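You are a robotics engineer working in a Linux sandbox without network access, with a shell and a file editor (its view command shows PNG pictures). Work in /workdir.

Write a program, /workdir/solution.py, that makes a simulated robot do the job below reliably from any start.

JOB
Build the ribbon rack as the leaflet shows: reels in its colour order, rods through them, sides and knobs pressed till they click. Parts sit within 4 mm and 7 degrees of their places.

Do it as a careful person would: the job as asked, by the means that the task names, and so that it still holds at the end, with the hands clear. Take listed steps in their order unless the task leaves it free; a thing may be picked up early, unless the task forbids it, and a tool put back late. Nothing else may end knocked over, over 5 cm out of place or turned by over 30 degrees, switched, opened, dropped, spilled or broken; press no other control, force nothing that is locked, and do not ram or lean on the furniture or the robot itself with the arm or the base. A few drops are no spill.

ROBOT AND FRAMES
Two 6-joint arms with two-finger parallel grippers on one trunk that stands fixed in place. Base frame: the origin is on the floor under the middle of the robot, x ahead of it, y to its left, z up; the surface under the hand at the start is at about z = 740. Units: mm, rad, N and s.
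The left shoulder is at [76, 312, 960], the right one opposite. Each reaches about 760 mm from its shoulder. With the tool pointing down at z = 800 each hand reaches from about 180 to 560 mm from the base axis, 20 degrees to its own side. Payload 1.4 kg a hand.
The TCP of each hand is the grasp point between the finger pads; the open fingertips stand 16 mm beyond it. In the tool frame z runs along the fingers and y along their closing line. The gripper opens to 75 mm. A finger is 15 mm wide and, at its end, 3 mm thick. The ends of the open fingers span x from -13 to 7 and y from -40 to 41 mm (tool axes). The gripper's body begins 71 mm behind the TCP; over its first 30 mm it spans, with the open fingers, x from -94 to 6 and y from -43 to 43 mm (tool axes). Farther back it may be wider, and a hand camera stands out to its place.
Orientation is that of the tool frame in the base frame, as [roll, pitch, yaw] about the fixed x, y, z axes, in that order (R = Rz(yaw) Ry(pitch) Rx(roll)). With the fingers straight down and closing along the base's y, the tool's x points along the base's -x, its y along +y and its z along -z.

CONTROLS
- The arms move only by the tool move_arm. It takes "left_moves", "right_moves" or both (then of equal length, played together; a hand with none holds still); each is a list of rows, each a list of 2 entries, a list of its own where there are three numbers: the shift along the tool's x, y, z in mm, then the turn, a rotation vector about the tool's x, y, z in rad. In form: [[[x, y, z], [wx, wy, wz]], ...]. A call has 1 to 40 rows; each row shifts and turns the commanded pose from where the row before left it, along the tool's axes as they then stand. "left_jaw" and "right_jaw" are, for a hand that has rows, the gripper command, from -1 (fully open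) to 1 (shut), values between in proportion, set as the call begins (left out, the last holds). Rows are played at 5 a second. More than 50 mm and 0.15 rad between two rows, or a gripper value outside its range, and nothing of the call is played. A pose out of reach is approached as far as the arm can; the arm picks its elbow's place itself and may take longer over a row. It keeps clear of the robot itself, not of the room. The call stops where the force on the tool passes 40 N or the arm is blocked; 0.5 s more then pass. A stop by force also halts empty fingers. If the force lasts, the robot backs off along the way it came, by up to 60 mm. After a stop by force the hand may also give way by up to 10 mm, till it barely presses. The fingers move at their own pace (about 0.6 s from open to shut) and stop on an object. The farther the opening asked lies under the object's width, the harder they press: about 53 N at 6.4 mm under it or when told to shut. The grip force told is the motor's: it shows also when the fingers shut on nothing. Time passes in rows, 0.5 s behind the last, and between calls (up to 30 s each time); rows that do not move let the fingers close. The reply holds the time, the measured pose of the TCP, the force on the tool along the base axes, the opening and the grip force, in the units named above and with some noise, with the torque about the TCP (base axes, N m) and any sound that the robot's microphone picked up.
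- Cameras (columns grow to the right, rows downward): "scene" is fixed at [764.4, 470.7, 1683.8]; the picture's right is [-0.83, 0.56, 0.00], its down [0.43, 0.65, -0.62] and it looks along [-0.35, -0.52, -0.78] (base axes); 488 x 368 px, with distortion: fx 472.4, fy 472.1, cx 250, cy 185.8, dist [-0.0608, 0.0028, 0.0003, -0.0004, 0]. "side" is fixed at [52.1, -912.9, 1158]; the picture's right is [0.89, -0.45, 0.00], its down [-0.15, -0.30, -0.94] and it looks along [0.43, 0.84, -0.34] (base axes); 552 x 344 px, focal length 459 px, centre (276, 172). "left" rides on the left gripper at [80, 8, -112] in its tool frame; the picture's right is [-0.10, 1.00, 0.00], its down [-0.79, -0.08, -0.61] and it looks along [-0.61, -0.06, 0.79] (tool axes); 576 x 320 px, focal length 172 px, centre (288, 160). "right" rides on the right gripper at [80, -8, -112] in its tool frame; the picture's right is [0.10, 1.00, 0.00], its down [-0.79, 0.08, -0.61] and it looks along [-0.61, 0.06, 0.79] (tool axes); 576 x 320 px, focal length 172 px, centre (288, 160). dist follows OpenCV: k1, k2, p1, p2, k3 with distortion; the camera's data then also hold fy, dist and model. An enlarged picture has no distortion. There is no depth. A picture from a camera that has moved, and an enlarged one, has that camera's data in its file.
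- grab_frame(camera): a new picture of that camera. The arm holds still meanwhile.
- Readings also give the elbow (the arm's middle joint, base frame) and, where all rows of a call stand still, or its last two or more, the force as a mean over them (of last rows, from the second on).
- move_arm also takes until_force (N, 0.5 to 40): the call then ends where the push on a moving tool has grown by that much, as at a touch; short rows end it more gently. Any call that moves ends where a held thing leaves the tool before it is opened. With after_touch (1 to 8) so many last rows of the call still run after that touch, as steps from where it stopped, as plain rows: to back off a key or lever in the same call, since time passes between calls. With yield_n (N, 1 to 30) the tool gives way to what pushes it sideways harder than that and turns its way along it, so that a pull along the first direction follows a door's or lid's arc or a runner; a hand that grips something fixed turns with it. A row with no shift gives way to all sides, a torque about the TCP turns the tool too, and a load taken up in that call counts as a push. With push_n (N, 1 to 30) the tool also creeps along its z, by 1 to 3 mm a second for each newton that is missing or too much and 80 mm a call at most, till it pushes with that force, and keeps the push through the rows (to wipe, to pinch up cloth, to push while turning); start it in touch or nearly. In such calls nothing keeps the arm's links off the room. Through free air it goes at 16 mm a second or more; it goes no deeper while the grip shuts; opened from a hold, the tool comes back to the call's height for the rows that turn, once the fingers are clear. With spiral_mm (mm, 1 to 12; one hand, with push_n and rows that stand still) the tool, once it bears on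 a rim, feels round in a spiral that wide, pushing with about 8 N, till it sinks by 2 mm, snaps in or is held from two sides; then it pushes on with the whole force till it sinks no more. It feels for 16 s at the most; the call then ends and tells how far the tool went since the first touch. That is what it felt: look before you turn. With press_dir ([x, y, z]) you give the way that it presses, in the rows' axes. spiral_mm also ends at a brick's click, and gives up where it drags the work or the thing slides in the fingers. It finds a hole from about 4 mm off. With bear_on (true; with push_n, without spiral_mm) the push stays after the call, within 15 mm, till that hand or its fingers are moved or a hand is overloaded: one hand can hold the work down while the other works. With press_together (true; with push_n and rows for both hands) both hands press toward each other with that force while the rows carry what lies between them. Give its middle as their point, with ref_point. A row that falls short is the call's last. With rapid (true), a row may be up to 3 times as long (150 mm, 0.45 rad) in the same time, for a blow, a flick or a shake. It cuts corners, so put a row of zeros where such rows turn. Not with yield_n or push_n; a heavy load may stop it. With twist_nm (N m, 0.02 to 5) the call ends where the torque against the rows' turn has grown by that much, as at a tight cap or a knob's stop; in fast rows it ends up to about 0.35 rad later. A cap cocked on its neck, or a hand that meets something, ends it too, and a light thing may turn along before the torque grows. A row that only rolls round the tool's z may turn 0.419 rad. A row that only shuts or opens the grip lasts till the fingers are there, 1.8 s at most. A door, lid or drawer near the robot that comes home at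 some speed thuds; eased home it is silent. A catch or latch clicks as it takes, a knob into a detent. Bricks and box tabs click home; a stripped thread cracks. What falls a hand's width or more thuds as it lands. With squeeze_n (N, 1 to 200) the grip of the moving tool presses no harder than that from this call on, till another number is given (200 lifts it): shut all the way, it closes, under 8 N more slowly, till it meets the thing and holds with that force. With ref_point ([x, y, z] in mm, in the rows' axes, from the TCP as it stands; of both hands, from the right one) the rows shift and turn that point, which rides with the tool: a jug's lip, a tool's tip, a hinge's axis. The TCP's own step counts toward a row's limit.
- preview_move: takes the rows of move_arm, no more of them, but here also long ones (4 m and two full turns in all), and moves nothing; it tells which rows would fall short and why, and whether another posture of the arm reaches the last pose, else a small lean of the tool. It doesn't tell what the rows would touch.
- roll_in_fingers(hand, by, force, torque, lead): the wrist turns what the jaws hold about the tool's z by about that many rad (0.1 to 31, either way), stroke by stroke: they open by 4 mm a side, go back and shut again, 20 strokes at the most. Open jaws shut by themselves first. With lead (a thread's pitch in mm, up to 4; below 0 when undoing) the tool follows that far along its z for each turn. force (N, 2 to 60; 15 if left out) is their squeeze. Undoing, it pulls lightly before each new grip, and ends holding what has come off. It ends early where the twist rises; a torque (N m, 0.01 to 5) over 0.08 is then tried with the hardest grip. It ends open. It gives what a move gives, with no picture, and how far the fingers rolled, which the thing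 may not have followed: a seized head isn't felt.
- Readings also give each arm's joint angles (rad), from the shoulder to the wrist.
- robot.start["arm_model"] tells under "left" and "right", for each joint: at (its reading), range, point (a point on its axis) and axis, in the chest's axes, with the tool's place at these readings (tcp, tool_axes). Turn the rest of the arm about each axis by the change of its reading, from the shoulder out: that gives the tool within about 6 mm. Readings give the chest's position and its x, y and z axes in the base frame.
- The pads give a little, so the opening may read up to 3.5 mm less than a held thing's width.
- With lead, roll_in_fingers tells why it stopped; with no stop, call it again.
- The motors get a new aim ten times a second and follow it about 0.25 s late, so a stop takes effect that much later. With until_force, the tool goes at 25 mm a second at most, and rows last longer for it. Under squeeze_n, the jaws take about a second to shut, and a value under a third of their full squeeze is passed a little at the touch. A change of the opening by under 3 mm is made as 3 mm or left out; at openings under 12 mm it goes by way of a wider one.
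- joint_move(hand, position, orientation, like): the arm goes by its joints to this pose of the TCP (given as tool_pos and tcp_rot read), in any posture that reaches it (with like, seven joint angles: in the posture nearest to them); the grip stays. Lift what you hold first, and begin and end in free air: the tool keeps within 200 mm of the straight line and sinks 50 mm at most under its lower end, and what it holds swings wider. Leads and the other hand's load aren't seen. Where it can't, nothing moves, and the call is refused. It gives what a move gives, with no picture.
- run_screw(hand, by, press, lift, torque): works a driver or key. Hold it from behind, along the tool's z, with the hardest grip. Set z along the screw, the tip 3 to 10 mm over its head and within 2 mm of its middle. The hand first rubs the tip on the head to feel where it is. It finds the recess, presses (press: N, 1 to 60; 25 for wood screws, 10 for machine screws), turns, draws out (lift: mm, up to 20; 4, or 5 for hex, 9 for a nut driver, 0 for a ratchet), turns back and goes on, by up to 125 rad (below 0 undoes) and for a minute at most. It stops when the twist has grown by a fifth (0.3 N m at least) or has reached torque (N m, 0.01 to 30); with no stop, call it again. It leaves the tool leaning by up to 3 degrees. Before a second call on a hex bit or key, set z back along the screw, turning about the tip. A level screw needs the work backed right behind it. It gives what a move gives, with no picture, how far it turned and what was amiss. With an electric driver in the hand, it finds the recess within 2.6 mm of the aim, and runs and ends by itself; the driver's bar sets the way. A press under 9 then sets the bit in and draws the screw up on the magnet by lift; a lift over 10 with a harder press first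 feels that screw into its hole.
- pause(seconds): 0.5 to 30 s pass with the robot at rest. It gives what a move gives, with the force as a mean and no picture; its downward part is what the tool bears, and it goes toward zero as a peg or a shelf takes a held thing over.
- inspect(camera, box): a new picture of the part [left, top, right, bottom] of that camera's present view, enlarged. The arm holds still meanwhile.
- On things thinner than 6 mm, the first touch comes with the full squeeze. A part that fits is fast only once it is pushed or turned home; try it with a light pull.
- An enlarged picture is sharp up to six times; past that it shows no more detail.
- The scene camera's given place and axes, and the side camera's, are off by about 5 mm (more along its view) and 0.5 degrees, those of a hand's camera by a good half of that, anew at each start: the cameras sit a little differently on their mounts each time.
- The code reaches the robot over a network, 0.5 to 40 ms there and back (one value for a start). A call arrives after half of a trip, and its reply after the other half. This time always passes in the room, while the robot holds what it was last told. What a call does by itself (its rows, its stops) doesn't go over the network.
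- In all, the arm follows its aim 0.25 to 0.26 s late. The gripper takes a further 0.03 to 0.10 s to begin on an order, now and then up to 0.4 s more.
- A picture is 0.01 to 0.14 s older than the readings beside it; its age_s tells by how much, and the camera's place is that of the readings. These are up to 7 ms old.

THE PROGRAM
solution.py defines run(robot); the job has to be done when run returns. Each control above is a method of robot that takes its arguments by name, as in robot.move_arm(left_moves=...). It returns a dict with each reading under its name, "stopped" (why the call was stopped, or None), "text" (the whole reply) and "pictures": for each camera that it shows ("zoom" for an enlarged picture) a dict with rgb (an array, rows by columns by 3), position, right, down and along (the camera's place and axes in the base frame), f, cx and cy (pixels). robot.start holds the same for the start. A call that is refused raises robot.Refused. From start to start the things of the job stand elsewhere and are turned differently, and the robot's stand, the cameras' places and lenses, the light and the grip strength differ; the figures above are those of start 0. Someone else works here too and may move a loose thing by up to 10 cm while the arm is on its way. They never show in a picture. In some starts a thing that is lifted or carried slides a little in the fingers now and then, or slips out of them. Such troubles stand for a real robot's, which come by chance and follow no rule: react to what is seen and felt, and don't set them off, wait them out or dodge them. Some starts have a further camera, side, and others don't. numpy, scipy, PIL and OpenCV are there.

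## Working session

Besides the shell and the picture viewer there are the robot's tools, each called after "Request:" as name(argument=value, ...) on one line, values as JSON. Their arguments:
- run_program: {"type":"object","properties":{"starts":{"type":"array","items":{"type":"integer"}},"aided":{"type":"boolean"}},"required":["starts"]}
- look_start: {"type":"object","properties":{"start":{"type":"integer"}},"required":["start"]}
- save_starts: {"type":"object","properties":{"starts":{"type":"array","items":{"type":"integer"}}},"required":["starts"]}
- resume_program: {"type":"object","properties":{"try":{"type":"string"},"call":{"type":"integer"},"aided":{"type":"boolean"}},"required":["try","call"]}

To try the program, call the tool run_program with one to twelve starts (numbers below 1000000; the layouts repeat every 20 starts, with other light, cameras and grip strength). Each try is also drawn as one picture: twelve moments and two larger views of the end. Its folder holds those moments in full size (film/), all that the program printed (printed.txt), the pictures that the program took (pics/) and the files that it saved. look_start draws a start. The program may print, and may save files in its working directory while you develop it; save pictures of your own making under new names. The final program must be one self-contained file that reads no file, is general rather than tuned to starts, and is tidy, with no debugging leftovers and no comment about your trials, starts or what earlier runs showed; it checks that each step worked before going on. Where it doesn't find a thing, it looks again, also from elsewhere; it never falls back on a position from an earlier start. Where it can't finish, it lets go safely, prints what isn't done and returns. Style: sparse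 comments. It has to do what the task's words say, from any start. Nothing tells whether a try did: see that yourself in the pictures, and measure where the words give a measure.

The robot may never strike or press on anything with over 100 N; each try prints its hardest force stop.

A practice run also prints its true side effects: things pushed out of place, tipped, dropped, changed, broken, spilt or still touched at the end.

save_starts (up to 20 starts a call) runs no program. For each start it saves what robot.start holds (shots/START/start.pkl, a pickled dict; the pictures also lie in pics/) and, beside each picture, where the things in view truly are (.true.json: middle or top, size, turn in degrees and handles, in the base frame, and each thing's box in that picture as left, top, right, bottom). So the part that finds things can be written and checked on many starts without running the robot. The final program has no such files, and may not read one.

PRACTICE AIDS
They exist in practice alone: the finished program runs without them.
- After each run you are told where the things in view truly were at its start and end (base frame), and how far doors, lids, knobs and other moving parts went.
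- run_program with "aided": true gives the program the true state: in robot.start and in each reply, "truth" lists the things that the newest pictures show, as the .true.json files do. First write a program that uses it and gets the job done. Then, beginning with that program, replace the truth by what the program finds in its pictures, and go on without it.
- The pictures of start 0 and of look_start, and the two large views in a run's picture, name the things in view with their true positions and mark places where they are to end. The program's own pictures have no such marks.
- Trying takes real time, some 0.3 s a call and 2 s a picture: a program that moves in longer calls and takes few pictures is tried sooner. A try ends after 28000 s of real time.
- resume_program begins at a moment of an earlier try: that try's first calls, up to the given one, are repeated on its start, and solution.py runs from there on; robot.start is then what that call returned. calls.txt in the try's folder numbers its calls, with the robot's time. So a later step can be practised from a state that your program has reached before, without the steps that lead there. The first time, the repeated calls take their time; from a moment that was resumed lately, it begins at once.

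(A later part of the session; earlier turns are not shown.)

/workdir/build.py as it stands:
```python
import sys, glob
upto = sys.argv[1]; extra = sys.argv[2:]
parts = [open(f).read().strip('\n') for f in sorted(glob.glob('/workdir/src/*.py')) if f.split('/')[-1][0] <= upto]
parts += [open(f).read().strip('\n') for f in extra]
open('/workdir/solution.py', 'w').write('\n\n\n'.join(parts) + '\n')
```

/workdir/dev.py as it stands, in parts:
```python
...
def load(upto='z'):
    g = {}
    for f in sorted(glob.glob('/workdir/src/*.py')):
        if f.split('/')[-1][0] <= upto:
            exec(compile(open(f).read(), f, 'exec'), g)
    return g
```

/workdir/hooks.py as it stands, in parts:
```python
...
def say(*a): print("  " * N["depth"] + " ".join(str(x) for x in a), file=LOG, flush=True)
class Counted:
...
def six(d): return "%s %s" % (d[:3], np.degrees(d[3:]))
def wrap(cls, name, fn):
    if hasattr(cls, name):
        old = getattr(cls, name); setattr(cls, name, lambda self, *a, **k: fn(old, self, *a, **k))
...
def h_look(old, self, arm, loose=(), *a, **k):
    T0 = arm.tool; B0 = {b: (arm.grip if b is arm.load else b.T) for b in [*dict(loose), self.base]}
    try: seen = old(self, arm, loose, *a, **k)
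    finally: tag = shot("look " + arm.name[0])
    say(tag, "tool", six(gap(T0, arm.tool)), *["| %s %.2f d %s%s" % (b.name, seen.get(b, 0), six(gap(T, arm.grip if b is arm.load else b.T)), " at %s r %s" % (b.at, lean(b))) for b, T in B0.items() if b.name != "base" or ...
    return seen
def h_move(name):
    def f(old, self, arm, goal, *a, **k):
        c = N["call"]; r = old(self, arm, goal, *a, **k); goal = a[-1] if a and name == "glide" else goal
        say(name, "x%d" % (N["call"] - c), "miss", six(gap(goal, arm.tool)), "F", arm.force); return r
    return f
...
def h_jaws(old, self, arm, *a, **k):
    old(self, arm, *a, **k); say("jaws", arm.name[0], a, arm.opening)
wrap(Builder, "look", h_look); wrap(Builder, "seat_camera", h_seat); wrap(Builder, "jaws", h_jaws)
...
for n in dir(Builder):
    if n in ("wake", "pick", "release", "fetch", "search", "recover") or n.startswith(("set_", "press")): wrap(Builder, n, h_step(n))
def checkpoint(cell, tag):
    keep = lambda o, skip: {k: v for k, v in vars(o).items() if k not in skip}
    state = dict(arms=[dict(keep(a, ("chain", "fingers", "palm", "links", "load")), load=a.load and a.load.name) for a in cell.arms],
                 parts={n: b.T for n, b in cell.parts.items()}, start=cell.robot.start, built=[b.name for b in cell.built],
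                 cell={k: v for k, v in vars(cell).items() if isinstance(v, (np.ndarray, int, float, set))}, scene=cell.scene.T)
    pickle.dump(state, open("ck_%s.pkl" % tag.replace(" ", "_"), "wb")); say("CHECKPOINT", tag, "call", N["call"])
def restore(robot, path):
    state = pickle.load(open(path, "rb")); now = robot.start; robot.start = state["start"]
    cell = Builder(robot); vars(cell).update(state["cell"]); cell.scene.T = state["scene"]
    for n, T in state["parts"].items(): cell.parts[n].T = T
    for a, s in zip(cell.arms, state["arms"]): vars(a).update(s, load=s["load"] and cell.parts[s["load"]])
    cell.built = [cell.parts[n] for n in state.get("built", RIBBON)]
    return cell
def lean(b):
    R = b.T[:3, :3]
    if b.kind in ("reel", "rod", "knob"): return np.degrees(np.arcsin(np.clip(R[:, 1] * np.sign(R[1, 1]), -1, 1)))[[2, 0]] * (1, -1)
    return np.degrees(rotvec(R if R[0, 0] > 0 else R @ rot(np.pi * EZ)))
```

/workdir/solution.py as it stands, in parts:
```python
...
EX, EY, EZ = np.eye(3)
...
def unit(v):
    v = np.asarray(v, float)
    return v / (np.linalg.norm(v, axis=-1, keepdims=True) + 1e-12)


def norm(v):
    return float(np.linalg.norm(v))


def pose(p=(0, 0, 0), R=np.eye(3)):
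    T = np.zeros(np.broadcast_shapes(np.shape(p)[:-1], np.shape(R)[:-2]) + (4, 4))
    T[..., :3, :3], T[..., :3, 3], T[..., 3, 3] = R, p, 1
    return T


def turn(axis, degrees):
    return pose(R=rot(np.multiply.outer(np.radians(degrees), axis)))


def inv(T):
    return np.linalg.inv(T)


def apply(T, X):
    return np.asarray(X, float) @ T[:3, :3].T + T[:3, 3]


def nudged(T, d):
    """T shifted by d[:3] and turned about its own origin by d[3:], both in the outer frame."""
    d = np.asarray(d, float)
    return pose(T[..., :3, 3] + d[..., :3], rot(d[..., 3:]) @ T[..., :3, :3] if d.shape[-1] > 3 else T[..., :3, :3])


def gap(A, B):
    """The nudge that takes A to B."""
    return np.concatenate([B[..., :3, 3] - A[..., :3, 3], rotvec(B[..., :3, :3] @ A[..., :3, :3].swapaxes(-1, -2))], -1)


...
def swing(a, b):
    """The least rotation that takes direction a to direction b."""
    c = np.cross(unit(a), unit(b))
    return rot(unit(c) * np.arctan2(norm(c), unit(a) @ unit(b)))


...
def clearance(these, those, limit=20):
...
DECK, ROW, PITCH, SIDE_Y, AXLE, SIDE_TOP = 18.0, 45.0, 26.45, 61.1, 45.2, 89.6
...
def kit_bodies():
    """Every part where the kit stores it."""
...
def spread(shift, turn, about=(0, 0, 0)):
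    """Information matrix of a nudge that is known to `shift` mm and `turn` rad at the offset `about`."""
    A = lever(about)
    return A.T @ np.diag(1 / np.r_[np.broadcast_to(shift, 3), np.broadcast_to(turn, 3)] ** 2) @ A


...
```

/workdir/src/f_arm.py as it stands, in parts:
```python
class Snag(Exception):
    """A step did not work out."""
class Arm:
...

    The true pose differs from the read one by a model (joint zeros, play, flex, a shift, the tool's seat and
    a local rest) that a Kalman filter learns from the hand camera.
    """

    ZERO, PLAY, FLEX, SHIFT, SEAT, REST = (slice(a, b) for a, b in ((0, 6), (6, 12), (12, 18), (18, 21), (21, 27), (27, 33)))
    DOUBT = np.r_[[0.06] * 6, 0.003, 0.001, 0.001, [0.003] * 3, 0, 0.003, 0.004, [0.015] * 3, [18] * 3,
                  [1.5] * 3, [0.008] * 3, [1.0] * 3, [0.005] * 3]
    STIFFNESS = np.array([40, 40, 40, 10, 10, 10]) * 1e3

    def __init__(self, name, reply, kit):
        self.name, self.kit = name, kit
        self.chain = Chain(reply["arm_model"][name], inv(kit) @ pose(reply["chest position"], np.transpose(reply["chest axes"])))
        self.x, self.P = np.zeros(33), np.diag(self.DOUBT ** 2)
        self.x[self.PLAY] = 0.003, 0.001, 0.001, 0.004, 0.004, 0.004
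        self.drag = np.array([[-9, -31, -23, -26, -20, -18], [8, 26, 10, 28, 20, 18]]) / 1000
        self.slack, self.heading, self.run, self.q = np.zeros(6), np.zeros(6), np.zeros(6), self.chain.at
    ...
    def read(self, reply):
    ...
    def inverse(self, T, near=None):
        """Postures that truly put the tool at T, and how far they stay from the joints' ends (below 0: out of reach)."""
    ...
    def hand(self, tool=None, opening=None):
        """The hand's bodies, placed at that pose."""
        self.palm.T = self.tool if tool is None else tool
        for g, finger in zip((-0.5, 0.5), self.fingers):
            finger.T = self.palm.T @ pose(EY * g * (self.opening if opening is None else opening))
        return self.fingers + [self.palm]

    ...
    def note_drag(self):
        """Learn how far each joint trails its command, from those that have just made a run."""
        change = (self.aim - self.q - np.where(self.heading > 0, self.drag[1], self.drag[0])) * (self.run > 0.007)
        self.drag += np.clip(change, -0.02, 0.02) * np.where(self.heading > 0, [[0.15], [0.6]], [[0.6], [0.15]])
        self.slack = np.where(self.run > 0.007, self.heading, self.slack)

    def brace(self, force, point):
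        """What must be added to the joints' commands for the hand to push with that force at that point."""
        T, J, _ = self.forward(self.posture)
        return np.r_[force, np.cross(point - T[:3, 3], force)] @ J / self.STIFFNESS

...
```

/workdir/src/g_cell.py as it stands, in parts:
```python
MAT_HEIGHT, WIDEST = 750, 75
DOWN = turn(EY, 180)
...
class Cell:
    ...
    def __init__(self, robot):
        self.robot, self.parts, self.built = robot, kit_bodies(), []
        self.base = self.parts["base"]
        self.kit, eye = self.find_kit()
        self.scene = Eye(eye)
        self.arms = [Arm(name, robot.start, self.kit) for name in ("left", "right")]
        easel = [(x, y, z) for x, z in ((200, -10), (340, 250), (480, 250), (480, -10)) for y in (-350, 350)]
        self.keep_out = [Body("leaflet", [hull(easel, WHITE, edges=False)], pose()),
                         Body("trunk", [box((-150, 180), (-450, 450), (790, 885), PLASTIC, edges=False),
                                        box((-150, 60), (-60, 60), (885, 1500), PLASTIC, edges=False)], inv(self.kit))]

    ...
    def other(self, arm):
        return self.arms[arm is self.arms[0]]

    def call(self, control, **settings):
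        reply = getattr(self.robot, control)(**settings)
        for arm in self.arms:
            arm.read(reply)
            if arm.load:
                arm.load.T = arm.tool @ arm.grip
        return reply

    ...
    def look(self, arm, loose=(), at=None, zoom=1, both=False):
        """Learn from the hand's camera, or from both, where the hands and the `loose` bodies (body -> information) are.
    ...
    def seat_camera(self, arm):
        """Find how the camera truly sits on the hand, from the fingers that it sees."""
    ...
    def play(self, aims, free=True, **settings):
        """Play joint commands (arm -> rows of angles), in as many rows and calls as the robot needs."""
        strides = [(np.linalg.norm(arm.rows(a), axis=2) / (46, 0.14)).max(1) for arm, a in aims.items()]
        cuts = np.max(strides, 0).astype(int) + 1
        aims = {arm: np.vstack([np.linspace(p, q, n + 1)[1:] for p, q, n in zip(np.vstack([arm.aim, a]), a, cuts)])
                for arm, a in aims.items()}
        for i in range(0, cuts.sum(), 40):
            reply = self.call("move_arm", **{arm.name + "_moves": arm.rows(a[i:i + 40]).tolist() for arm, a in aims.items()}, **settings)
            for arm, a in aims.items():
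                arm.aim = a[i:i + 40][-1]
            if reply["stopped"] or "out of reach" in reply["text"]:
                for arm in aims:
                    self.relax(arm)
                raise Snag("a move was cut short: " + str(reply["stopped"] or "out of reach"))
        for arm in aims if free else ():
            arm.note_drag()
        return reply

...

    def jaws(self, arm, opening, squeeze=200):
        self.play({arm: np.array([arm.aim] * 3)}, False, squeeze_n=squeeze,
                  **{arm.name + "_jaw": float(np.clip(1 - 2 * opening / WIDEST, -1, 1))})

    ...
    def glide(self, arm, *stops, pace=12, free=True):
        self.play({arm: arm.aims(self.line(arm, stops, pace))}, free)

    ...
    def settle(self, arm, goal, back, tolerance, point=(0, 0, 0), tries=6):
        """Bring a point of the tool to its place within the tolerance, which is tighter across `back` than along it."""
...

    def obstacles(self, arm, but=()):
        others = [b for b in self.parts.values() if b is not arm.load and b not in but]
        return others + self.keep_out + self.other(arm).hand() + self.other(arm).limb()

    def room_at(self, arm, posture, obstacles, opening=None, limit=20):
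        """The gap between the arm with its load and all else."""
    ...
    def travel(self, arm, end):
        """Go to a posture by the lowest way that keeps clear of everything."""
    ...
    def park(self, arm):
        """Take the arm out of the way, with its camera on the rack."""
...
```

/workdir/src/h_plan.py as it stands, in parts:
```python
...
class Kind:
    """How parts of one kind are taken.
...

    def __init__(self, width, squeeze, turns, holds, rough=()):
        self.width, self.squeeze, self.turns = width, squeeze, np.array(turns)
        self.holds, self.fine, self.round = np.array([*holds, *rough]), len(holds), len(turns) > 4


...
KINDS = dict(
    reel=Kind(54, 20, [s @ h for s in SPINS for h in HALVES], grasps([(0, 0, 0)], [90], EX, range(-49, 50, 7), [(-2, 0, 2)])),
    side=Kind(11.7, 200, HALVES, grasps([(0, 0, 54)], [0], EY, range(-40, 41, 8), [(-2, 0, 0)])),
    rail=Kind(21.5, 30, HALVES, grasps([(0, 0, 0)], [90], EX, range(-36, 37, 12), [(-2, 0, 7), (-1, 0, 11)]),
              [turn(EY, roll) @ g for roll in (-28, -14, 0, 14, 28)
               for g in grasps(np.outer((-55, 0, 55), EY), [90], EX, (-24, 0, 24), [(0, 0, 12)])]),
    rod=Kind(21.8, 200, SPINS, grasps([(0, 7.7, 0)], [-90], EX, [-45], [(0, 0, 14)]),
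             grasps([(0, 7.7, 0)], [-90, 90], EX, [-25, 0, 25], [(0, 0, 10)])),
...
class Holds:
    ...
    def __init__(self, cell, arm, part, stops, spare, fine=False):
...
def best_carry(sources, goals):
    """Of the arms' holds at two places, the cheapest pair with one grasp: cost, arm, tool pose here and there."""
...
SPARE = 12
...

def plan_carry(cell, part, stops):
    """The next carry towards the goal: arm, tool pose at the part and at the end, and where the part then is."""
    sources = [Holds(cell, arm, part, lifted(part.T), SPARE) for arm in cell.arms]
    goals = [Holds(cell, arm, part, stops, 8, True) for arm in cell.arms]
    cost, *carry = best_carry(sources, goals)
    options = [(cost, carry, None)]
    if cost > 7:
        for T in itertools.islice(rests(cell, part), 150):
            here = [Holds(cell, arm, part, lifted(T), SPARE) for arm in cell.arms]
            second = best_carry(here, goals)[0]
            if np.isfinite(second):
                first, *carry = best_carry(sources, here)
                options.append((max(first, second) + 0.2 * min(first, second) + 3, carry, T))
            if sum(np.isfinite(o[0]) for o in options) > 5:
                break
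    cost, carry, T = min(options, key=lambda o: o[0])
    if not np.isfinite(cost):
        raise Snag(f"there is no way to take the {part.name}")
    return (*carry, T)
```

```bash
cd /workdir && sed 's/ d \[[^]]*\] \[[^]]*\]//g' runs/017_start0/log.txt | cut -c1-220
```

```text
look r p1 ag 0.82 tool [ 0.1 -1.7  0.8] [ 1.0 -0.3 -0.0] | base 0.00 at [-1.2  0.4 -0.0] r [ 0.0 -0.0  0.4]
#212 pick left left side
  jaws l (23.7,) 24.0
  look l p2 ag 0.74 tool [-1.4 -0.2  0.3] [-0.2 -0.2 -0.0] | left side 0.51 at [ 34.3 375.1  12.5] r [ 0.0 -0.0 -0.1] | base 0.00 at [-0.8  0.4 -0.0] r [ 0.0 -0.0  0.2]
  glide x1 miss [ 1.9 -0.5  1.6] [ 0.0 -0.2 -0.2] F [-0.3  0.6  4.2]
  look l p3 ag 0.71 tool [-0.3 -0.7 -0.1] [-0.2  0.2 -0.5] | left side 0.61 at [ 34.8 375.2  12.5] r [-0.1 -0.0 -0.3]
  settle x0 miss [ 1.1 -1.5  1.5] [-0.0  0.0 -0.4] F [-0.3  0.6  4.2]
  glide x1 miss [-0.0  0.5  1.1] [ 0.1 -0.3  0.1] F [ 0.6 -1.0  4.4]
  settle x0 miss [-0.0  0.5  2.1] [ 0.1 -0.3  0.1] F [ 0.6 -1.0  4.4]
  jaws l (0, 200) 11.3
  jaws l (0, 200) 11.3
  look l p4 ag 0.64 tool [0.7 0.3 0.7] [-0.1 -0.0  0.0] | left side 0.59 at [ 35.8 376.1  12.5] r [-0.1 -0.1  0.2]
  glide x1 miss [-5.2  1.6 -5.5] [0.3 1.5 0.1] F [-0.1 -1.5 -6.9]
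tool z [ 0.4  0.0 -0.9] q [ 8.9  9.1 11.3  8.5 19.2  8.2]
look l p5 ag 0.71 tool [-3.1  1.3 -2.4] [ 0.6 -0.1  0.0] | left side 0.73 at [ -5.3  69.6 105.2] r [ 0.8 -0.1  0.3] | base 0.00 at [-0.6 -0.3 -0.0] r [ 0.0 -0.0 -0.0]
corner [-4.1  9.2 74.7 -5.3  9.7 74.9]
glide x1 miss [ 0.0 -0.8 -0.0] [-0.8  0.2  0.3] F [ 1.3 -0.6  3.6]
look l p6 ag 0.67 tool [ 1.4  0.4 -0.9] [ 0.2 -0.1 -0.0] | left side 0.58 at [ 3.6 62.2 44.6] r [ 3.8 -6.9  0.6]
corner [ 6.3  2.4  9.2  4.5  2.9 18.8]
CHECKPOINT left side over call 228
glide x1 miss [-0.4  0.7  0.3] [ 0.1  0.1 -0.1] F [1.3 0.1 3.9]
look l p7 ag 0.67 tool [ 0.2  0.2 -0.3] [ 0.0 -0.1  0.0] | left side 0.61 at [ 1.8 63.9 38.2] r [ 4.6 -7.0  0.2]
corner [ 4.3  4.5  2.7  2.5  4.5 12.4]
glide x1 miss [-0.3  2.1 -1.8] [ 0.6  0.1 -0.0] F [-8.1 15.6 -1.8]
look l p8 ag 0.67 tool [-0.3  0.4  0.2] [0.0 0.0 0.0] | left side 0.70 at [ 1.9 60.7 37.4] r [ 5.0 -6.7  0.2]
corner [ 4.4  1.5  2.0  2.6  1.4 11.4]
glide x1 miss [-0.8  1.3  2.7] [0.5 0.3 0.0] F [ 1.5 -1.2  5.3]
look l p9 ag 0.68 tool [ 0.2  0.0 -0.1] [-0.0  0.0 -0.0] | left side 0.69 at [ 1.6 59.8 33.2] r [ 5.0 -6.7  0.0]
corner [ 3.9  0.7 -2.1  2.2  0.5  7.2]
glide x1 miss [4.9 0.2 3.2] [ 0.3 -0.5 -0.1] F [  9.2 -12.1   0.3]
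look l p10 ag 0.68 tool [ 0.1  0.0 -0.2] [ 0.1 -0.0 -0.0] | left side 0.74 at [ 1.4 59.9 33.6] r [ 4.9 -7.4 -0.0]
corner [ 3.9  0.8 -2.2  2.0  0.4  8.1]
glide x1 miss [ 0.9  0.4 -2.9] [ 0.5 -0.0 -0.0] F [-7.2  7.9 -1.2]
look l p11 ag 0.68 tool [ 0.3 -0.3  0.7] [-0.2 -0.1 -0.0] | left side 0.68 at [-0.3 61.0 23.0] r [ 0.4 -0.2 -0.1]
corner [ 0.1  0.6 -7.5 -1.1  0.7 -7.3]
glide x1 miss [-0.4 -0.4  1.6] [ 0.1 -0.2 -0.1] F [-1.8  0.7  4.9]
look l p12 ag 0.66 tool [-0.1  0.3  0.0] [ 0.0  0.0 -0.0] | left side 0.64 at [-0.1 60.9 19.5] r [ 0.1 -0.1 -0.1]
corner [  0.3   0.4 -10.8  -0.9   0.4 -10.7]
CHECKPOINT left side in call 246
#247 move_arm heard: snap
F 6 [-2.9  0.5 17.1] at [-1.5 61.8 16.9] [ 0.3  0.2 -0.3]
   aim-q [-11.2 101.7  47.0   0.7 -26.2 -11.6] tau [-8.4 82.8 43.5  2.6 -1.6 -1.1] K [ 74.6  81.4  92.5 366.9   6.2   9.6]
F 12 [-2.4  0.1 27.5] at [-4.5 64.9 11.2] [ 0.9  0.8 -0.3]
   aim-q [-12.3 168.5  80.2  21.3 -36.9 -11.2] tau [ -7.7 132.2  71.8   5.3  -3.1  -1.0] K [62.6 78.5 89.5 25.0  8.5  8.7]
#249 move_arm stops so far: 1|stopped in row 3 (left hand): the arm was blocked; the commanded pose is now the measured one
#250 joint_move stops so far: 1
Traceback (most recent call last):
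  File "solution.py", line 1436, in run
    r = c.play({arm: np.linspace(arm.aim, aim, 4)[1:]}, False)
  File "solution.py", line 937, in play
    raise Snag("a move was cut short: " + str(reply["stopped"] or "out of reach"))
<run_path>.Snag: a move was cut short: stopped in row 3 (left hand): the arm was blocked; the commanded pose is now the measured one
```

```bash
cd /workdir
python3 - <<'E'
p='src/f_arm.py'; s=open(p).read()
s=s.replace("[40, 40, 40, 10, 10, 10]","[80, 80, 80, 10, 10, 10]")
open(p,'w').write(s)

p='src/g_cell.py'; s=open(p).read()
s=s.replace('''        reply = getattr(self.robot, control)(**settings)
''','''        reply = getattr(self.robot, control)(**settings)
        self.clicks += any(word in line for line in reply["text"].splitlines() if "heard" in line for word in ("snap", "click"))
''')
s=s.replace("self.robot, self.parts, self.built = robot, kit_bodies(), []","self.robot, self.parts, self.built, self.clicks = robot, kit_bodies(), [], 0")
s=s.replace('''    def obstacles(self''','''    def press(self, pushes, forces=(9, 15, 21, 26, 30)):
        """Push ever harder (arm -> direction and point) till there is a click, then ease off."""
        clicks, free = self.clicks, {arm: arm.aim for arm in pushes}
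        newton = {arm: arm.brace(*push) for arm, push in pushes.items()}
        try:
            for force in forces:
                self.play({arm: np.linspace(arm.aim, free[arm] + force * newton[arm], 4)[1:] for arm in pushes}, False)
                if self.clicks > clicks:
                    break
        except Snag:
            pass
        for _ in range(2):
            self.play({arm: np.linspace(arm.aim, arm.q, 3)[1:] for arm in pushes}, False)
        return self.clicks > clicks

    def obstacles(self''')
open(p,'w').write(s)
E
cat > src/i_job.py <<'E'
def tool_spread(tool, shift, turns):
    """Like spread, for a doubt that is told in the tool's axes."""
    R = np.kron(np.eye(2), tool[:3, :3])
    return R @ spread(shift, turns) @ R.T


RESTING = spread((4, 4, 0.2), (0.01, 0.005, 0.1))


class Handler(Cell):
    """Taking, holding and letting go of parts."""

    def wake(self, arm):
        """Show the arm the kit from well above, so that it learns its own errors."""
        shoulder = arm.chain.point[0]
        for share, height, yaw in ((0, 200, 0), (0.5, 150, 50)):
            spot = np.array([0, np.clip(shoulder[1] * (1 - share), -330, 330), height])
            bearing = np.degrees(np.arctan2(*(spot - shoulder)[1::-1]))
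            posture, room = arm.inverse(pose(spot) @ turn(EZ, bearing) @ turn(EY, -15) @ turn(EZ, yaw * np.sign(shoulder[1])) @ DOWN)
            self.travel(arm, posture)
            if not share:
                self.seat_camera(arm)
            self.look(arm)
        self.park(arm)

    def hover(self, arm, tool, way=EZ, least=40):
        """Travel to the first roomy pose on the way back from `tool`."""
        obstacles, options = self.obstacles(arm), []
        for back in range(least, 125, 12):
            posture, room = arm.inverse(nudged(tool, back * way))
            if room > -0.05:
                options.append((self.room_at(arm, posture, obstacles, limit=12), -back, posture))
                if options[-1][0] >= 12:
                    break
        if not options:
            raise Snag(f"the {arm.name} hand cannot get there")
        self.travel(arm, max(options, key=lambda o: o[:2])[2])

    def look_at(self, arm, part, zoom=1):
        before = part.T
        seen = self.look(arm, {part: RESTING}, part.at, zoom)[part]
        if KINDS[part.kind].round:
            part.T = pose(part.at, swing(before[:3, 1], part.T[:3, 1]) @ before[:3, :3])
        return seen

    def pick(self, arm, part, tool):
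        kind, grip = KINDS[part.kind], inv(tool) @ part.T
        self.jaws(arm, min(kind.width + SPARE, WIDEST))
        self.hover(arm, tool)
        if self.look_at(arm, part) < 0.3:
            raise Snag(f"the {part.name} is not where it was")
        near = max(18, self.room_above(arm, part, part.T @ inv(grip)))
        self.glide(arm, nudged(part.T @ inv(grip), near * EZ))
        self.look_at(arm, part, 2)
        self.settle(arm, nudged(part.T @ inv(grip), near * EZ), 10 * EZ, 2.5)
        tool = part.T @ inv(grip)
        self.glide(arm, nudged(tool, 1 * EZ), pace=8)
        self.settle(arm, tool, 10 * EZ, kind.care, tries=3)
        self.grasp(arm, part)
        self.look_at(arm, part, 2)
        arm.load, arm.grip = part, inv(arm.tool) @ part.T
        self.glide(arm, nudged(arm.tool, 50 * EZ))

    def grasp(self, arm, part):
        kind = KINDS[part.kind]
        self.jaws(arm, 0, kind.squeeze, 6)
        if not kind.width - 4 < arm.opening < kind.width + 4:
            raise Snag(f"the grip on the {part.name} missed")

    def room_above(self, arm, part, tool):
        """How far above the grasp the fingers are clear of the part, wherever it may stand between them."""
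        for height in range(5, 60, 4):
            if clearance(arm.hand(nudged(tool, height * EZ), 0)[:2], [part], 3) >= 3:
                break
        return height

    def look_held(self, arm, at, zoom=2, both=False):
        part = arm.load
        before = arm.grip
        seen = self.look(arm, {part: tool_spread(arm.tool, (1, 0.3, 1), (0.01, 0.05, 0.01))}, at, zoom, both)[part]
        if KINDS[part.kind].round:
            arm.grip = pose(arm.grip[:3, 3], swing(before[:3, 1], arm.grip[:3, 1]) @ before[:3, :3])
        return seen

    def holding(self, arm, tool, T):
        """The pose nearest to `tool` in which the hand has its load at T."""
        kind, now = KINDS[arm.load.kind], (tool @ arm.grip)[:3, :3]
        if kind.round:
            way = np.sign(now[:, 1] @ T[:3, 1]) if arm.load.kind == "reel" else 1
            return pose(T[:3, 3], swing(now[:, 1], way * T[:3, 1]) @ now) @ inv(arm.grip)
        return max(T @ kind.turns, key=lambda S: np.trace(S[:3, :3].T @ now)) @ inv(arm.grip)

    def release(self, arm, back=55 * EZ):
        part, arm.load = arm.load, None
        self.jaws(arm, min(KINDS[part.kind].width + 10, WIDEST))
        self.glide(arm, nudged(arm.tool, back))

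    def put_down(self, arm, tool, T):
        part = arm.load
        self.hover(arm, self.holding(arm, tool, T), least=30)
        self.look_held(arm, part.at, 1)
        self.glide(arm, self.holding(arm, tool, nudged(T, 10 * EZ)), pace=8)
        self.look_held(arm, part.at, 1)
        self.settle(arm, self.holding(arm, tool, nudged(T, 10 * EZ)), 10 * EZ, 1.5, arm.grip[:3, 3])
        self.glide(arm, self.holding(arm, tool, nudged(T, -2 * EZ)), pace=4, free=False)
        self.look_held(arm, part.at, 1)
        self.release(arm)
E
cat > src/j_rack.py <<'E'
def reel_pose(place, lean, y, z):
    """A reel that leans by so many degrees, the foot of its low flange `y` from the pocket's wall and `z` over the floor."""
    return place @ pose((0, y - 11.7, z - 27)) @ turn(EX, lean) @ pose((0, 10.7, 27))


def side_pose(place, tip, lean, x, y, z):
    """A side that is tipped and leans inward, the low corner of its tenon that far from the slot's inner corner."""
    out = np.sign(place[1, 3])
    return place @ pose((x - 40.6, out * (y - 6.3), z)) @ turn(EY, -tip) @ turn(EX, out * lean) @ pose((40, out * 5.85, 12.3))


def rail_pose(place, roll, x, y, z, yaw=0):
    """The rail rolled about its underside, which is that far from the pegs' tops."""
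    return place @ pose((x, y, z + 4.6)) @ turn(EZ, yaw) @ turn(EY, -roll) @ pose(5.75 * EZ)


class Builder(Handler):
    def in_rack(self, part, point=(0, 0, 0)):
        return apply(inv(self.base.T) @ part.T, point)

    def set_reel(self, arm, goal, place):
        """Dip one flange into the pocket, slide it up to the wall and stand the reel up."""
        part, up = arm.load, unit((0, -0.25, 1))

        def at(*how):
            return goal(reel_pose(place, *how))

        self.hover(arm, at(14, 1, 15), up, 30)
        self.look_held(arm, part.at - 25 * EZ, 1)
        self.glide(arm, at(14, 2, 15), pace=8)
        self.look_held(arm, part.at - 10 * EZ)
        self.settle(arm, at(14, 2, 15), 10 * up, 1.8, arm.grip[:3, 3])
        self.glide(arm, at(14, 4.5, 4.5), at(14, -1.5, 4), at(7, -1, 1.5), at(0, 0, 0), pace=3, free=False)
        self.look_held(arm, part.at - 10 * EZ)
        if part.at[2] > AXLE + 5.5:
            raise Snag(f"the {part.name} reel does not go in")
        self.release(arm)

    def set_side(self, arm, goal, place):
        """Slide one corner of the tenon along the pockets' wall into the slot and up to its end, level it and press."""
        part, out = arm.load, np.sign(place[1, 3])

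        def at(*how):
            return goal(side_pose(place, *how))

        def corners():
            self.look_held(arm, apply(self.base.T @ place, 35 * EZ), 1, True)
            return np.array(sorted(self.in_rack(part, [(-40, 0, -12.3), (40, 0, -12.3)]).tolist())) - place[:3, 3]

        self.hover(arm, at(0, 0, 0, 6, 0))
        corners()
        self.glide(arm, at(7, 3, 4, 4, 10), pace=8)
        corners()
        self.glide(arm, at(7, 3, 4, 3, 3), at(7, 3, 4, -2.5, 2.5), at(7, 3, 4, -1.5, -6), pace=2.5, free=False)
        if corners()[0, 2] > -1:
            raise Snag(f"the {part.name} does not find its slot")
        self.glide(arm, at(7, 1, 3, 0.4, -6), at(7, 0.5, -3, 0.4, -6), pace=2.5, free=False)
        corners()
        self.glide(arm, at(0, 0, -2, 0.4, -7), at(0, 0, 0.6, 0.4, -12.3), pace=3, free=False)
        if corners()[:, 2].max() > -3:
            raise Snag(f"the {part.name} does not go into its slot")
        if not self.press({arm: (-EZ, apply(self.base.T @ place, 50 * EZ))}):
            raise Snag(f"the {part.name} does not click")
        self.release(arm)

    def set_rod(self, arm, goal, place):
        part, tip = arm.load, (0, -148, 0)

        def at(y):
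            return goal(place @ pose(y * EY))

        self.hover(arm, at(175), least=20)
        self.look_held(arm, apply(part.T, tip), 1, True)
        self.glide(arm, at(162), pace=8)
        self.look_held(arm, apply(part.T, tip), 3, True)
        self.settle(arm, at(155), 10 * EY, 0.8, apply(arm.grip, tip))
        self.look_held(arm, apply(part.T, tip), 3, True)
        for y in (140, 120, 90, 60, 35, 15, 0):
            self.glide(arm, at(y), pace=5, free=False)
            self.look_held(arm, apply(part.T, tip), 2, True)
        self.release(arm, (0, 40, 25))

    def set_knob(self, arm, goal, place, rod, backer, hold):
        part = arm.load

        def at(y):
            return goal(place @ pose(-y * EY))

        self.hover(arm, at(45), least=20)
        self.look_held(arm, part.at, 1)
        self.glide(arm, at(28), pace=8)
        self.look_held(arm, part.at, 2)
        self.jaws(backer, 34)
        self.hover(backer, hold, unit((0, 1, 1)), 30)
        self.look(backer, {rod: spread((0.3, 4, 0.3), 0.003)}, rod.at, 1)
        self.glide(backer, nudged(hold, (0, 12, 12)), pace=8)
        self.look(backer, {rod: spread((0.3, 4, 0.3), 0.003)}, rod.at, 2)
        self.glide(backer, hold, pace=4, free=False)
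        self.grasp(backer, rod)
        self.look_held(arm, part.at, 2)
        self.settle(arm, at(20), -10 * EY, 0.7, arm.grip[:3, 3])
        self.look_held(arm, part.at, 2)
        for y in (10, 0):
            self.glide(arm, at(y), pace=3, free=False)
            self.look_held(arm, part.at, 2)
        way = self.base.T[:3, 1]
        clicked = self.press({arm: (way, part.at), backer: (-way, rod.at)})
        self.look_held(arm, part.at, 2)
        if not clicked:
            raise Snag(f"the {part.name} does not click")
        self.release(arm, (0, -40, 25))
        self.jaws(backer, 34)
        self.glide(backer, nudged(backer.tool, (0, 40, 25)))

    def set_rail(self, arm, goal, place):
        part = arm.load

        def at(*how):
            return goal(rail_pose(place, *how))

        def see():
            self.look_held(arm, apply(self.base.T, place[:3, 3]), 1, True)

        self.hover(arm, at(0, 0, 0, 0), least=30)
        see()
        self.glide(arm, at(20, -2.5, 0, 8), pace=8)
        see()
        self.settle(arm, at(20, -2.5, 0, 8), 10 * EZ, 0.8, arm.grip[:3, 3])
        self.glide(arm, at(20, -2.5, 0, -2), pace=3, free=False)
        see()
        self.glide(arm, at(20, 3, 0, -4), pace=2, free=False)
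        see()
        self.glide(arm, at(0, 1, 0, -6), pace=3, free=False)
        see()
        self.glide(arm, at(0, 0, 0, -11), pace=3, free=False)
        see()
        self.release(arm)

    def fetch(self, part, stops, arms):
        """Take the part in a grasp that serves for all these poses, by way of a rest if need be."""
        while True:
            arm, here, there, rest = plan_carry(self, part, [self.base.T @ T for T in stops], arms)
            self.park(self.other(arm))
            self.pick(arm, part, here)
            if rest is None:
                return arm, lambda T: self.holding(arm, there, self.base.T @ T)
            self.put_down(arm, there, rest)
E
python3 - <<'E'
p='/workdir/src/h_plan.py'; s=open(p).read()
s=s.replace("def __init__(self, width, squeeze, turns, holds, rough=()):","def __init__(self, width, squeeze, care, turns, holds, rough=()):").replace("self.width, self.squeeze, self.turns = width, squeeze, np.array(turns)","self.width, self.squeeze, self.care, self.turns = width, squeeze, care, np.array(turns)")
s=s.replace("Kind(54, 20, ","Kind(54, 20, 2, ").replace("Kind(11.7, 200, ","Kind(11.7, 200, 2, ").replace("Kind(21.5, 30, ","Kind(21.5, 200, 1.2, ").replace("Kind(21.8, 200, ","Kind(21.8, 200, 0.8, ")
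s=s.replace("def plan_carry(cell, part, stops):","def plan_carry(cell, part, stops, arms):")
s=s.replace("    cost, *carry = best_carry(sources, goals)\n","    for holds in goals:\n        holds.cost += 0 if holds.arm in arms else np.inf\n    cost, *carry = best_carry(sources, goals)\n")
open(p,'w').write(s)
p='/workdir/src/g_cell.py'; s=open(p).read()
s=s.replace("def jaws(self, arm, opening, squeeze=200):\n        self.play({arm: np.array([arm.aim] * 3)}","def jaws(self, arm, opening, squeeze=200, rows=3):\n        self.play({arm: np.array([arm.aim] * rows)}")
open(p,'w').write(s)
p='/workdir/hooks.py'; s=open(p).read()
s=s.replace('n in ("wake", "pick", "release", "fetch", "search", "recover")','n in ("wake", "pick", "put_down", "search", "recover")')
s=s.replace('''*["| %s %.2f d %s%s" % (b.name, seen.get(b, 0), six(gap(T, arm.grip if b is arm.load else b.T)), " at %s r %s" % (b.at, lean(b)))''','''*["| %s %.2f%s" % (b.name, seen.get(b, 0), " at %s r %s" % (self.in_rack(b) if b is arm.load else b.at, lean(b)) + (" tip %s" % self.in_rack(b, (0, -148, 0)) if b.kind == "rod" and b is arm.load else "") + (" slip %.1f" % np.degrees(gap(T, arm.grip)[4]) if b is arm.load else ""))''')
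s=s.replace('say(tag, "tool", six(gap(T0, arm.tool)),','say(tag, "d%.1f" % norm(T0[:3, 3] - arm.tool[:3, 3]),').replace("norm(b.at - T[:3, 3]) > .3","norm(b.at - T[:3, 3]) > 1")
s=s.replace('''"miss", six(gap(goal, arm.tool)), "F", arm.force); return r''','''"miss", six(gap(goal, arm.tool))) if N["call"] > c else 0; return r''')
s=s.replace('''old(self, arm, *a, **k); say("jaws", arm.name[0], a, arm.opening)''','''old(self, arm, *a, **k); a[0] or say("jaws", arm.name[0], arm.opening)''')
s+='''def h_play(old, self, aims, free=True, **k):
    try: return old(self, aims, free, **k)
    finally:
        import sys
        if sys._getframe(2).f_code.co_name == "press": say("push", *["%s F %s at %s" % (a.name, a.force, a.tool[:3, 3]) for a in aims])
wrap(Builder, "play", h_play)
'''
open(p,'w').write(s)
E
cat > x9.py <<'E'
def run(robot):
    c = restore(Counted(robot), CK); t0 = time.time(); N["call"] = CALL; c.clicks = 0
    try:
        def done(part, place): part.T = c.base.T @ place; c.built.append(part); checkpoint(c, part.name)
        todo = lambda n: c.parts[n] not in c.built
        for n, g in (("left side", 1), ("right side", -1)):
            if not todo(n): continue
            part, place = c.parts[n], pose((0, g * SIDE_Y, DECK))
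            arm, goal = c.fetch(part, [place, side_pose(place, 7, 3, 4, 3, 3), side_pose(place, 0, 0, 0, 4, 50)], c.arms)
            c.look(c.other(arm)); c.set_side(arm, goal, place); done(part, place)
        for n, x in (("left rod", ROW), ("right rod", -ROW)):
            if not todo(n): continue
            part, place = c.parts[n], pose((x, 66.3, AXLE))
            arm, goal = c.fetch(part, [place @ pose(p) for p in ((0, 0, 0), (0, 80, 0), (0, 165, 0), (0, 175, 20))], c.arms)
            c.look(c.other(arm)); c.set_rod(arm, goal, place); done(part, place)
        for n, r, x in (("right knob", "right rod", -ROW), ("left knob", "left rod", ROW)):
            if not todo(n): continue
            part, place, rod = c.parts[n], pose((x, -77, AXLE)), c.parts[r]
            arm, goal = c.fetch(part, [place @ pose(p) for p in ((0, 0, 0), (0, -25, 0), (0, -45, 20))], c.arms[1:])
            c.set_knob(arm, goal, place, rod, c.arms[0], rod.T @ KINDS["rod"].holds[0]); done(part, place)
        part, place = c.parts["rail"], pose((0, 0, 95.4))
        arm, goal = c.fetch(part, [place, rail_pose(place, 20, -2.5, 0, 3), rail_pose(place, 0, 0, 0, 35)], c.arms)
        c.look(c.other(arm)); c.set_rail(arm, goal, place); done(part, place)
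        for a in c.arms: c.park(a)
    except Exception: say(traceback.format_exc())
    print("took", round(time.time() - t0), {k: round(v) for k, v in SPENT.items()}, N.get("t"), N["call"])
E
cat > go.sh <<'E'
#!/bin/bash
# go.sh script checkpoint call
echo "CK, CALL = '/workdir/runs/$2', $3" > /tmp/ck.py; cd /workdir; python3 build.py z hooks.py /tmp/ck.py $1 && python3 -m pyflakes solution.py 2>/dev/null | grep -v "hooks\|redefinition" | head
E
chmod +x go.sh; ./go.sh x9.py 013_start0/ck_reels.pkl 210; python3 -c "import ast;ast.parse(open('/workdir/solution.py').read())"
```

```text
(no output)
```

Request:
resume_program(try="013_start0", call=210, aided=true)

```text
start 0: the program ran to its end; ended at 465 s after 54 calls; force stops 0; side effects: rr side1 is still touched; picture: runs/018_start0/film.png
truly, at the start (base frame, mm): rod middle [433.0, 165.0, 769.0], turned -90.0 degrees; rod middle [433.0, -445.0, 769.0], turned -90.0 degrees; red ribbon reel middle [513.0, -305.0, 777.0], turned 180.0 degrees; orange ribbon reel middle [353.0, 25.0, 777.0], turned 180.0 degrees; yellow ribbon reel middle [513.0, 95.0, 777.0], turned 180.0 degrees; green ribbon reel middle [353.0, -375.0, 777.0], turned 180.0 degrees; teal ribbon reel middle [513.0, 25.0, 777.0], turned 180.0 degrees; blue ribbon reel middle [513.0, -375.0, 777.0], turned 180.0 degrees; purple ribbon reel middle [353.0, -305.0, 777.0], turned 180.0 degrees; pink ribbon reel middle [353.0, 95.0, 777.0], turned 180.0 degrees; top rail middle [543.0, -140.0, 764.0], turned -90.0 degrees; rack side middle [433.0, 235.0, 798.0], turned -90.0 degrees; rod knob middle [433.0, 60.0, 761.0], turned 0.0 degrees; rack side middle [433.0, -515.0, 798.0], turned -90.0 degrees; rod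 knob middle [433.0, -340.0, 761.0], turned 0.0 degrees; rack base middle [394.0, -140.0, 763.0], turned -90.0 degrees
truly, at the end (base frame, mm): rod middle [433.0, 165.0, 769.0], turned -90.0 degrees; rod middle [433.0, -445.0, 769.0], turned -90.0 degrees; red ribbon reel middle [353.0, -100.0, 796.0], turned -2.0 degrees; orange ribbon reel middle [353.0, -128.0, 796.0], turned 167.0 degrees; yellow ribbon reel middle [352.0, -154.0, 795.0], turned 180.0 degrees; green ribbon reel middle [353.0, -179.0, 796.0], turned 6.0 degrees; teal ribbon reel middle [442.0, -102.0, 795.0], turned -180.0 degrees; blue ribbon reel middle [444.0, -127.0, 796.0], turned 4.0 degrees; purple ribbon reel middle [444.0, -154.0, 796.0], turned 0.0 degrees; pink ribbon reel middle [444.0, -179.0, 796.0], turned 180.0 degrees; top rail middle [543.0, -140.0, 764.0], turned -90.0 degrees; rack side middle [398.0, -79.0, 803.0], turned -90.0 degrees; rod knob middle [433.0, 60.0, 761.0], turned 0.0 degrees; rack side middle [394.0, -199.0, 819.0], turned -91.0 degrees; rod knob middle [433.0, -340.0, 761.0], turned 0.0 degrees; rack base middle [395.0, -140.0, 763.0], turned -90.0 degrees
took 219 {'move_arm': 190, 'grab_frame': 6, 'inspect': 13} 465.3 264
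```

```bash
cd /workdir && cut -c1-200 runs/018_start0/log.txt | head -150
```

```text
#211 pick left left side
  look l p1 ag 0.76 d1.2 | left side 0.58 at [ 34.4 375.0  12.5] r [ 0.0 -0.0  0.0]
  glide x1 miss [1.2 0.3 1.6] [ 0.1 -0.3 -0.3]
  look l p2 ag 0.71 d0.1 | left side 0.51 at [ 34.9 375.4  12.5] r [ 0.1 -0.1 -0.3]
  glide x1 miss [ 0.9 -0.1  0.9] [-0.0 -0.4  0.3]
  jaws l 11.3
  look l p3 ag 0.66 d0.6 | left side 0.59 at [ 36.9 375.2  12.5] r [-0.0 -0.1  0.0]
  glide x1 miss [-5.8  1.3 -5.4] [0.3 1.4 0.0]
look r p4 ag 0.82 d2.1
#221 set_side left
  look l p5 ag 0.71 d3.8 | left side 0.69 at [ -4.2  70.4 104.3] r [0.9 0.1 0.7] slip -0.1
  glide x1 miss [ 1.0 -0.5  3.2] [-0.7 -0.0  0.3]
  look l p6 ag 0.70 d1.5 | left side 0.60 at [ 3.4 63.6 47.2] r [ 2.6 -7.0  0.7] slip 0.1
  glide x1 miss [1.5 3.1 0.6] [ 0.4 -0.2  0.1]
  look l p7 ag 0.68 d1.8 | left side 0.60 at [ 1.3 60.9 30.1] r [ 3.5 -7.2  0.1] slip 0.1
  glide x1 miss [ 1.0 -3.1 -1.0] [-0.1 -0.4 -0.2]
  look l p8 ag 0.68 d4.7 | left side 0.64 at [-1.1 60.9 27.1] r [ 0.5 -7.1  0.2] slip 0.1
  glide x1 miss [1.3 0.9 1.0] [-0.0 -0.2  0.1]
  look l p9 ag 0.68 d1.7 | left side 0.64 at [-0.2 61.4 19.5] r [ 0.1 -0.2 -0.0] slip 0.0
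  #236 press
    push left F [-9.4 10.5  8.5] at [-2.3 61.5 72.5]
    #238 move_arm heard: snap
    push left F [-2.2  2.6 15.2] at [-2.7 61.8 71.2]
    push left F [-5.7  6.9 -0.8] at [-2.6 61.0 71.8]
    push left F [-1.5  1.7 -0.9] at [-2.8 60.6 72.1]
  glide x1 miss [ 0.2  0.3 -6.9] [0.4 0.3 0.0]
CHECKPOINT left side call 242
#243 pick right right side
  look r p10 ag 0.60 d1.4 | right side 0.55 at [  35.1 -375.2   12.5] r [0.0 0.0 0.1]
  glide x1 miss [-0.1 -1.5  0.4] [-0.4  0.2  0.2]
  look r p11 ag 0.59 d1.1 | right side 0.52 at [  35.2 -374.5   12.5] r [-0.0 -0.0 -0.4]
  glide x1 miss [ 0.2  3.0 -0.7] [ 0.2 -0.1  0.0]
  settle x2 miss [1.5 0.7 1.6] [-0.2 -0.1 -0.1]
  jaws r 11.3
  look r p12 ag 0.59 d0.7 | right side 0.36 at [  35.2 -374.4   12.5] r [ 0.0 -0.0  0.7]
  glide x1 miss [-0.8  1.7 -9.9] [0.6 1.0 0.1]
look l p13 ag 0.86 d4.1
#255 set_side right
  look r p14 ag 0.68 d0.3 | right side 0.59 at [ -1.8 -63.3 104.0] r [ 0.4  0.4 -0.1] slip -0.0
  glide x1 miss [-1.8 -0.3 -0.4] [-0.4  0.3  0.0]
  look r p15 ag 0.64 d0.7 | right side 0.54 at [  0.6 -64.7  44.6] r [-3.4 -6.9 -0.3] slip -0.2
  glide x1 miss [ 0.3 -4.7  4.6] [-0.3 -0.2 -0.2]
  look r p16 ag 0.65 d1.8 | right side 0.46 at [  1.0 -61.6  34.3] r [-3.5 -7.1 -0.0] slip 0.1
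  SNAG the right side does not find its slot
Traceback (most recent call last):
  File "solution.py", line 1577, in run
    c.look(c.other(arm)); c.set_side(arm, goal, place); done(part, place)
                          ~~~~~~~~~~^^^^^^^^^^^^^^^^^^
  File "solution.py", line 1506, in <lambda>
    old = getattr(cls, name); setattr(cls, name, lambda self, *a, **k: fn(old, self, *a, **k))
                                                                       ~~^^^^^^^^^^^^^^^^^^^^
  File "solution.py", line 1528, in f
    try: return old(self, *a, **k)
                ~~~^^^^^^^^^^^^^^^
  File "solution.py", line 1386, in set_side
    raise Snag(f"the {part.name} does not find its slot")
<run_path>.Snag: the right side does not find its slot
```

```bash
cd /workdir && python3 - <<'E'
p='src/j_rack.py'; s=open(p).read()
a=s.index("        self.glide(arm, at(7, 3, 4, 4, 10), pace=8)"); b=s.index("        self.glide(arm, at(0, 0, -2, 0.4, -7)")
s=s[:a]+'''        self.glide(arm, at(7, 2.5, 4, 4, 10), pace=8)
        corners()
        for push in (5, 7, 3, 9):
            self.glide(arm, at(7, 2.5, 4, 3, 4), at(7, 2.5, 4, -push, 4), pace=3, free=False)
            corners()
            self.glide(arm, at(7, 2.5, 4, -push, 2), at(7, 2.5, 4, -push / 2, -6), pace=2.5, free=False)
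            if corners()[0, 2] < -1.5:
                break
            self.glide(arm, at(7, 2.5, 4, 1, 4), pace=4, free=False)
        else:
            raise Snag(f"the {part.name} does not find its slot")
        self.glide(arm, at(7, 0.5, 3, 0.4, -6), at(7, 0.5, -4, 0.4, -6), pace=2.5, free=False)
        corners()
'''+s[b:]
open(p,'w').write(s)
p='src/g_cell.py'; s=open(p).read()
s=s.replace('''        for arm in aims if free else ():
            arm.note_drag()
''','''        for arm in aims:
            arm.note_drag() if free else arm.note_touch()
''')
s=s.replace('''def jaws(self, arm, opening, squeeze=200, rows=3):
        self.play({arm: np.array([arm.aim] * rows)}, False,''','''def jaws(self, arm, opening, squeeze=200, rows=3):
        self.play({arm: np.array([arm.aim] * rows)}, False,''')
open(p,'w').write(s)
p='src/f_arm.py'; s=open(p).read()
s=s.replace('''    def brace(self''','''    def note_touch(self):
        """A push on the hand bends the arm in ways that the readings miss."""
        self.P[self.REST, self.REST] += np.diag(self.DOUBT[self.REST] ** 2) * 0.5

    def brace(self''')
s=s.replace('''        self.slack = np.where(self.run > 0.007, self.heading, self.slack)
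''','''        self.slack, self.run = np.where(self.run > 0.007, self.heading, self.slack), np.zeros(6)
''')
open(p,'w').write(s)
E
./go.sh x9.py 018_start0/ck_left_side.pkl 242
```

```text
(no output)
```

Request:
resume_program(try="018_start0", call=242, aided=true)

```text
start 0: the program ran to its end; ended at 550 s after 72 calls; force stops 0; side effects: rr rod0 is still touched; picture: runs/019_start0/film.png
truly, at the start (base frame, mm): rod middle [433.0, 165.0, 769.0], turned -90.0 degrees; rod middle [433.0, -445.0, 769.0], turned -90.0 degrees; red ribbon reel middle [513.0, -305.0, 777.0], turned 180.0 degrees; orange ribbon reel middle [353.0, 25.0, 777.0], turned 180.0 degrees; yellow ribbon reel middle [513.0, 95.0, 777.0], turned 180.0 degrees; green ribbon reel middle [353.0, -375.0, 777.0], turned 180.0 degrees; teal ribbon reel middle [513.0, 25.0, 777.0], turned 180.0 degrees; blue ribbon reel middle [513.0, -375.0, 777.0], turned 180.0 degrees; purple ribbon reel middle [353.0, -305.0, 777.0], turned 180.0 degrees; pink ribbon reel middle [353.0, 95.0, 777.0], turned 180.0 degrees; top rail middle [543.0, -140.0, 764.0], turned -90.0 degrees; rack side middle [433.0, 235.0, 798.0], turned -90.0 degrees; rod knob middle [433.0, 60.0, 761.0], turned 0.0 degrees; rack side middle [433.0, -515.0, 798.0], turned -90.0 degrees; rod knob middle [433.0, -340.0, 761.0], turned 0.0 degrees; rack base middle [394.0, -140.0, 763.0], turned -90.0 degrees
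truly, at the end (base frame, mm): rod middle [462.0, -66.0, 794.0], turned -175.0 degrees; rod middle [433.0, -445.0, 769.0], turned -90.0 degrees; red ribbon reel middle [375.0, -136.0, 795.0], turned 156.0 degrees; orange ribbon reel middle [366.0, -163.0, 796.0], turned 161.0 degrees; yellow ribbon reel middle [356.0, -187.0, 795.0], turned 161.0 degrees; green ribbon reel middle [348.0, -211.0, 795.0], turned -13.0 degrees; teal ribbon reel middle [458.0, -166.0, 795.0], turned 161.0 degrees; blue ribbon reel middle [452.0, -191.0, 796.0], turned 161.0 degrees; purple ribbon reel middle [443.0, -217.0, 796.0], turned -19.0 degrees; pink ribbon reel middle [435.0, -240.0, 796.0], turned 158.0 degrees; top rail middle [543.0, -140.0, 764.0], turned -90.0 degrees; rack side middle [423.0, -131.0, 803.0], turned -109.0 degrees; rod knob middle [433.0, 60.0, 761.0], turned 0.0 degrees; rack side middle [384.0, -247.0, 803.0], turned -108.0 degrees; rod knob middle [433.0, -340.0, 761.0], turned 0.0 degrees; ribbon rack board middle [433.0, -140.0, 754.0], turned -90.0 degrees
took 287 {'move_arm': 231, 'grab_frame': 5, 'inspect': 20, 'pause': 8} 549.6 314
```

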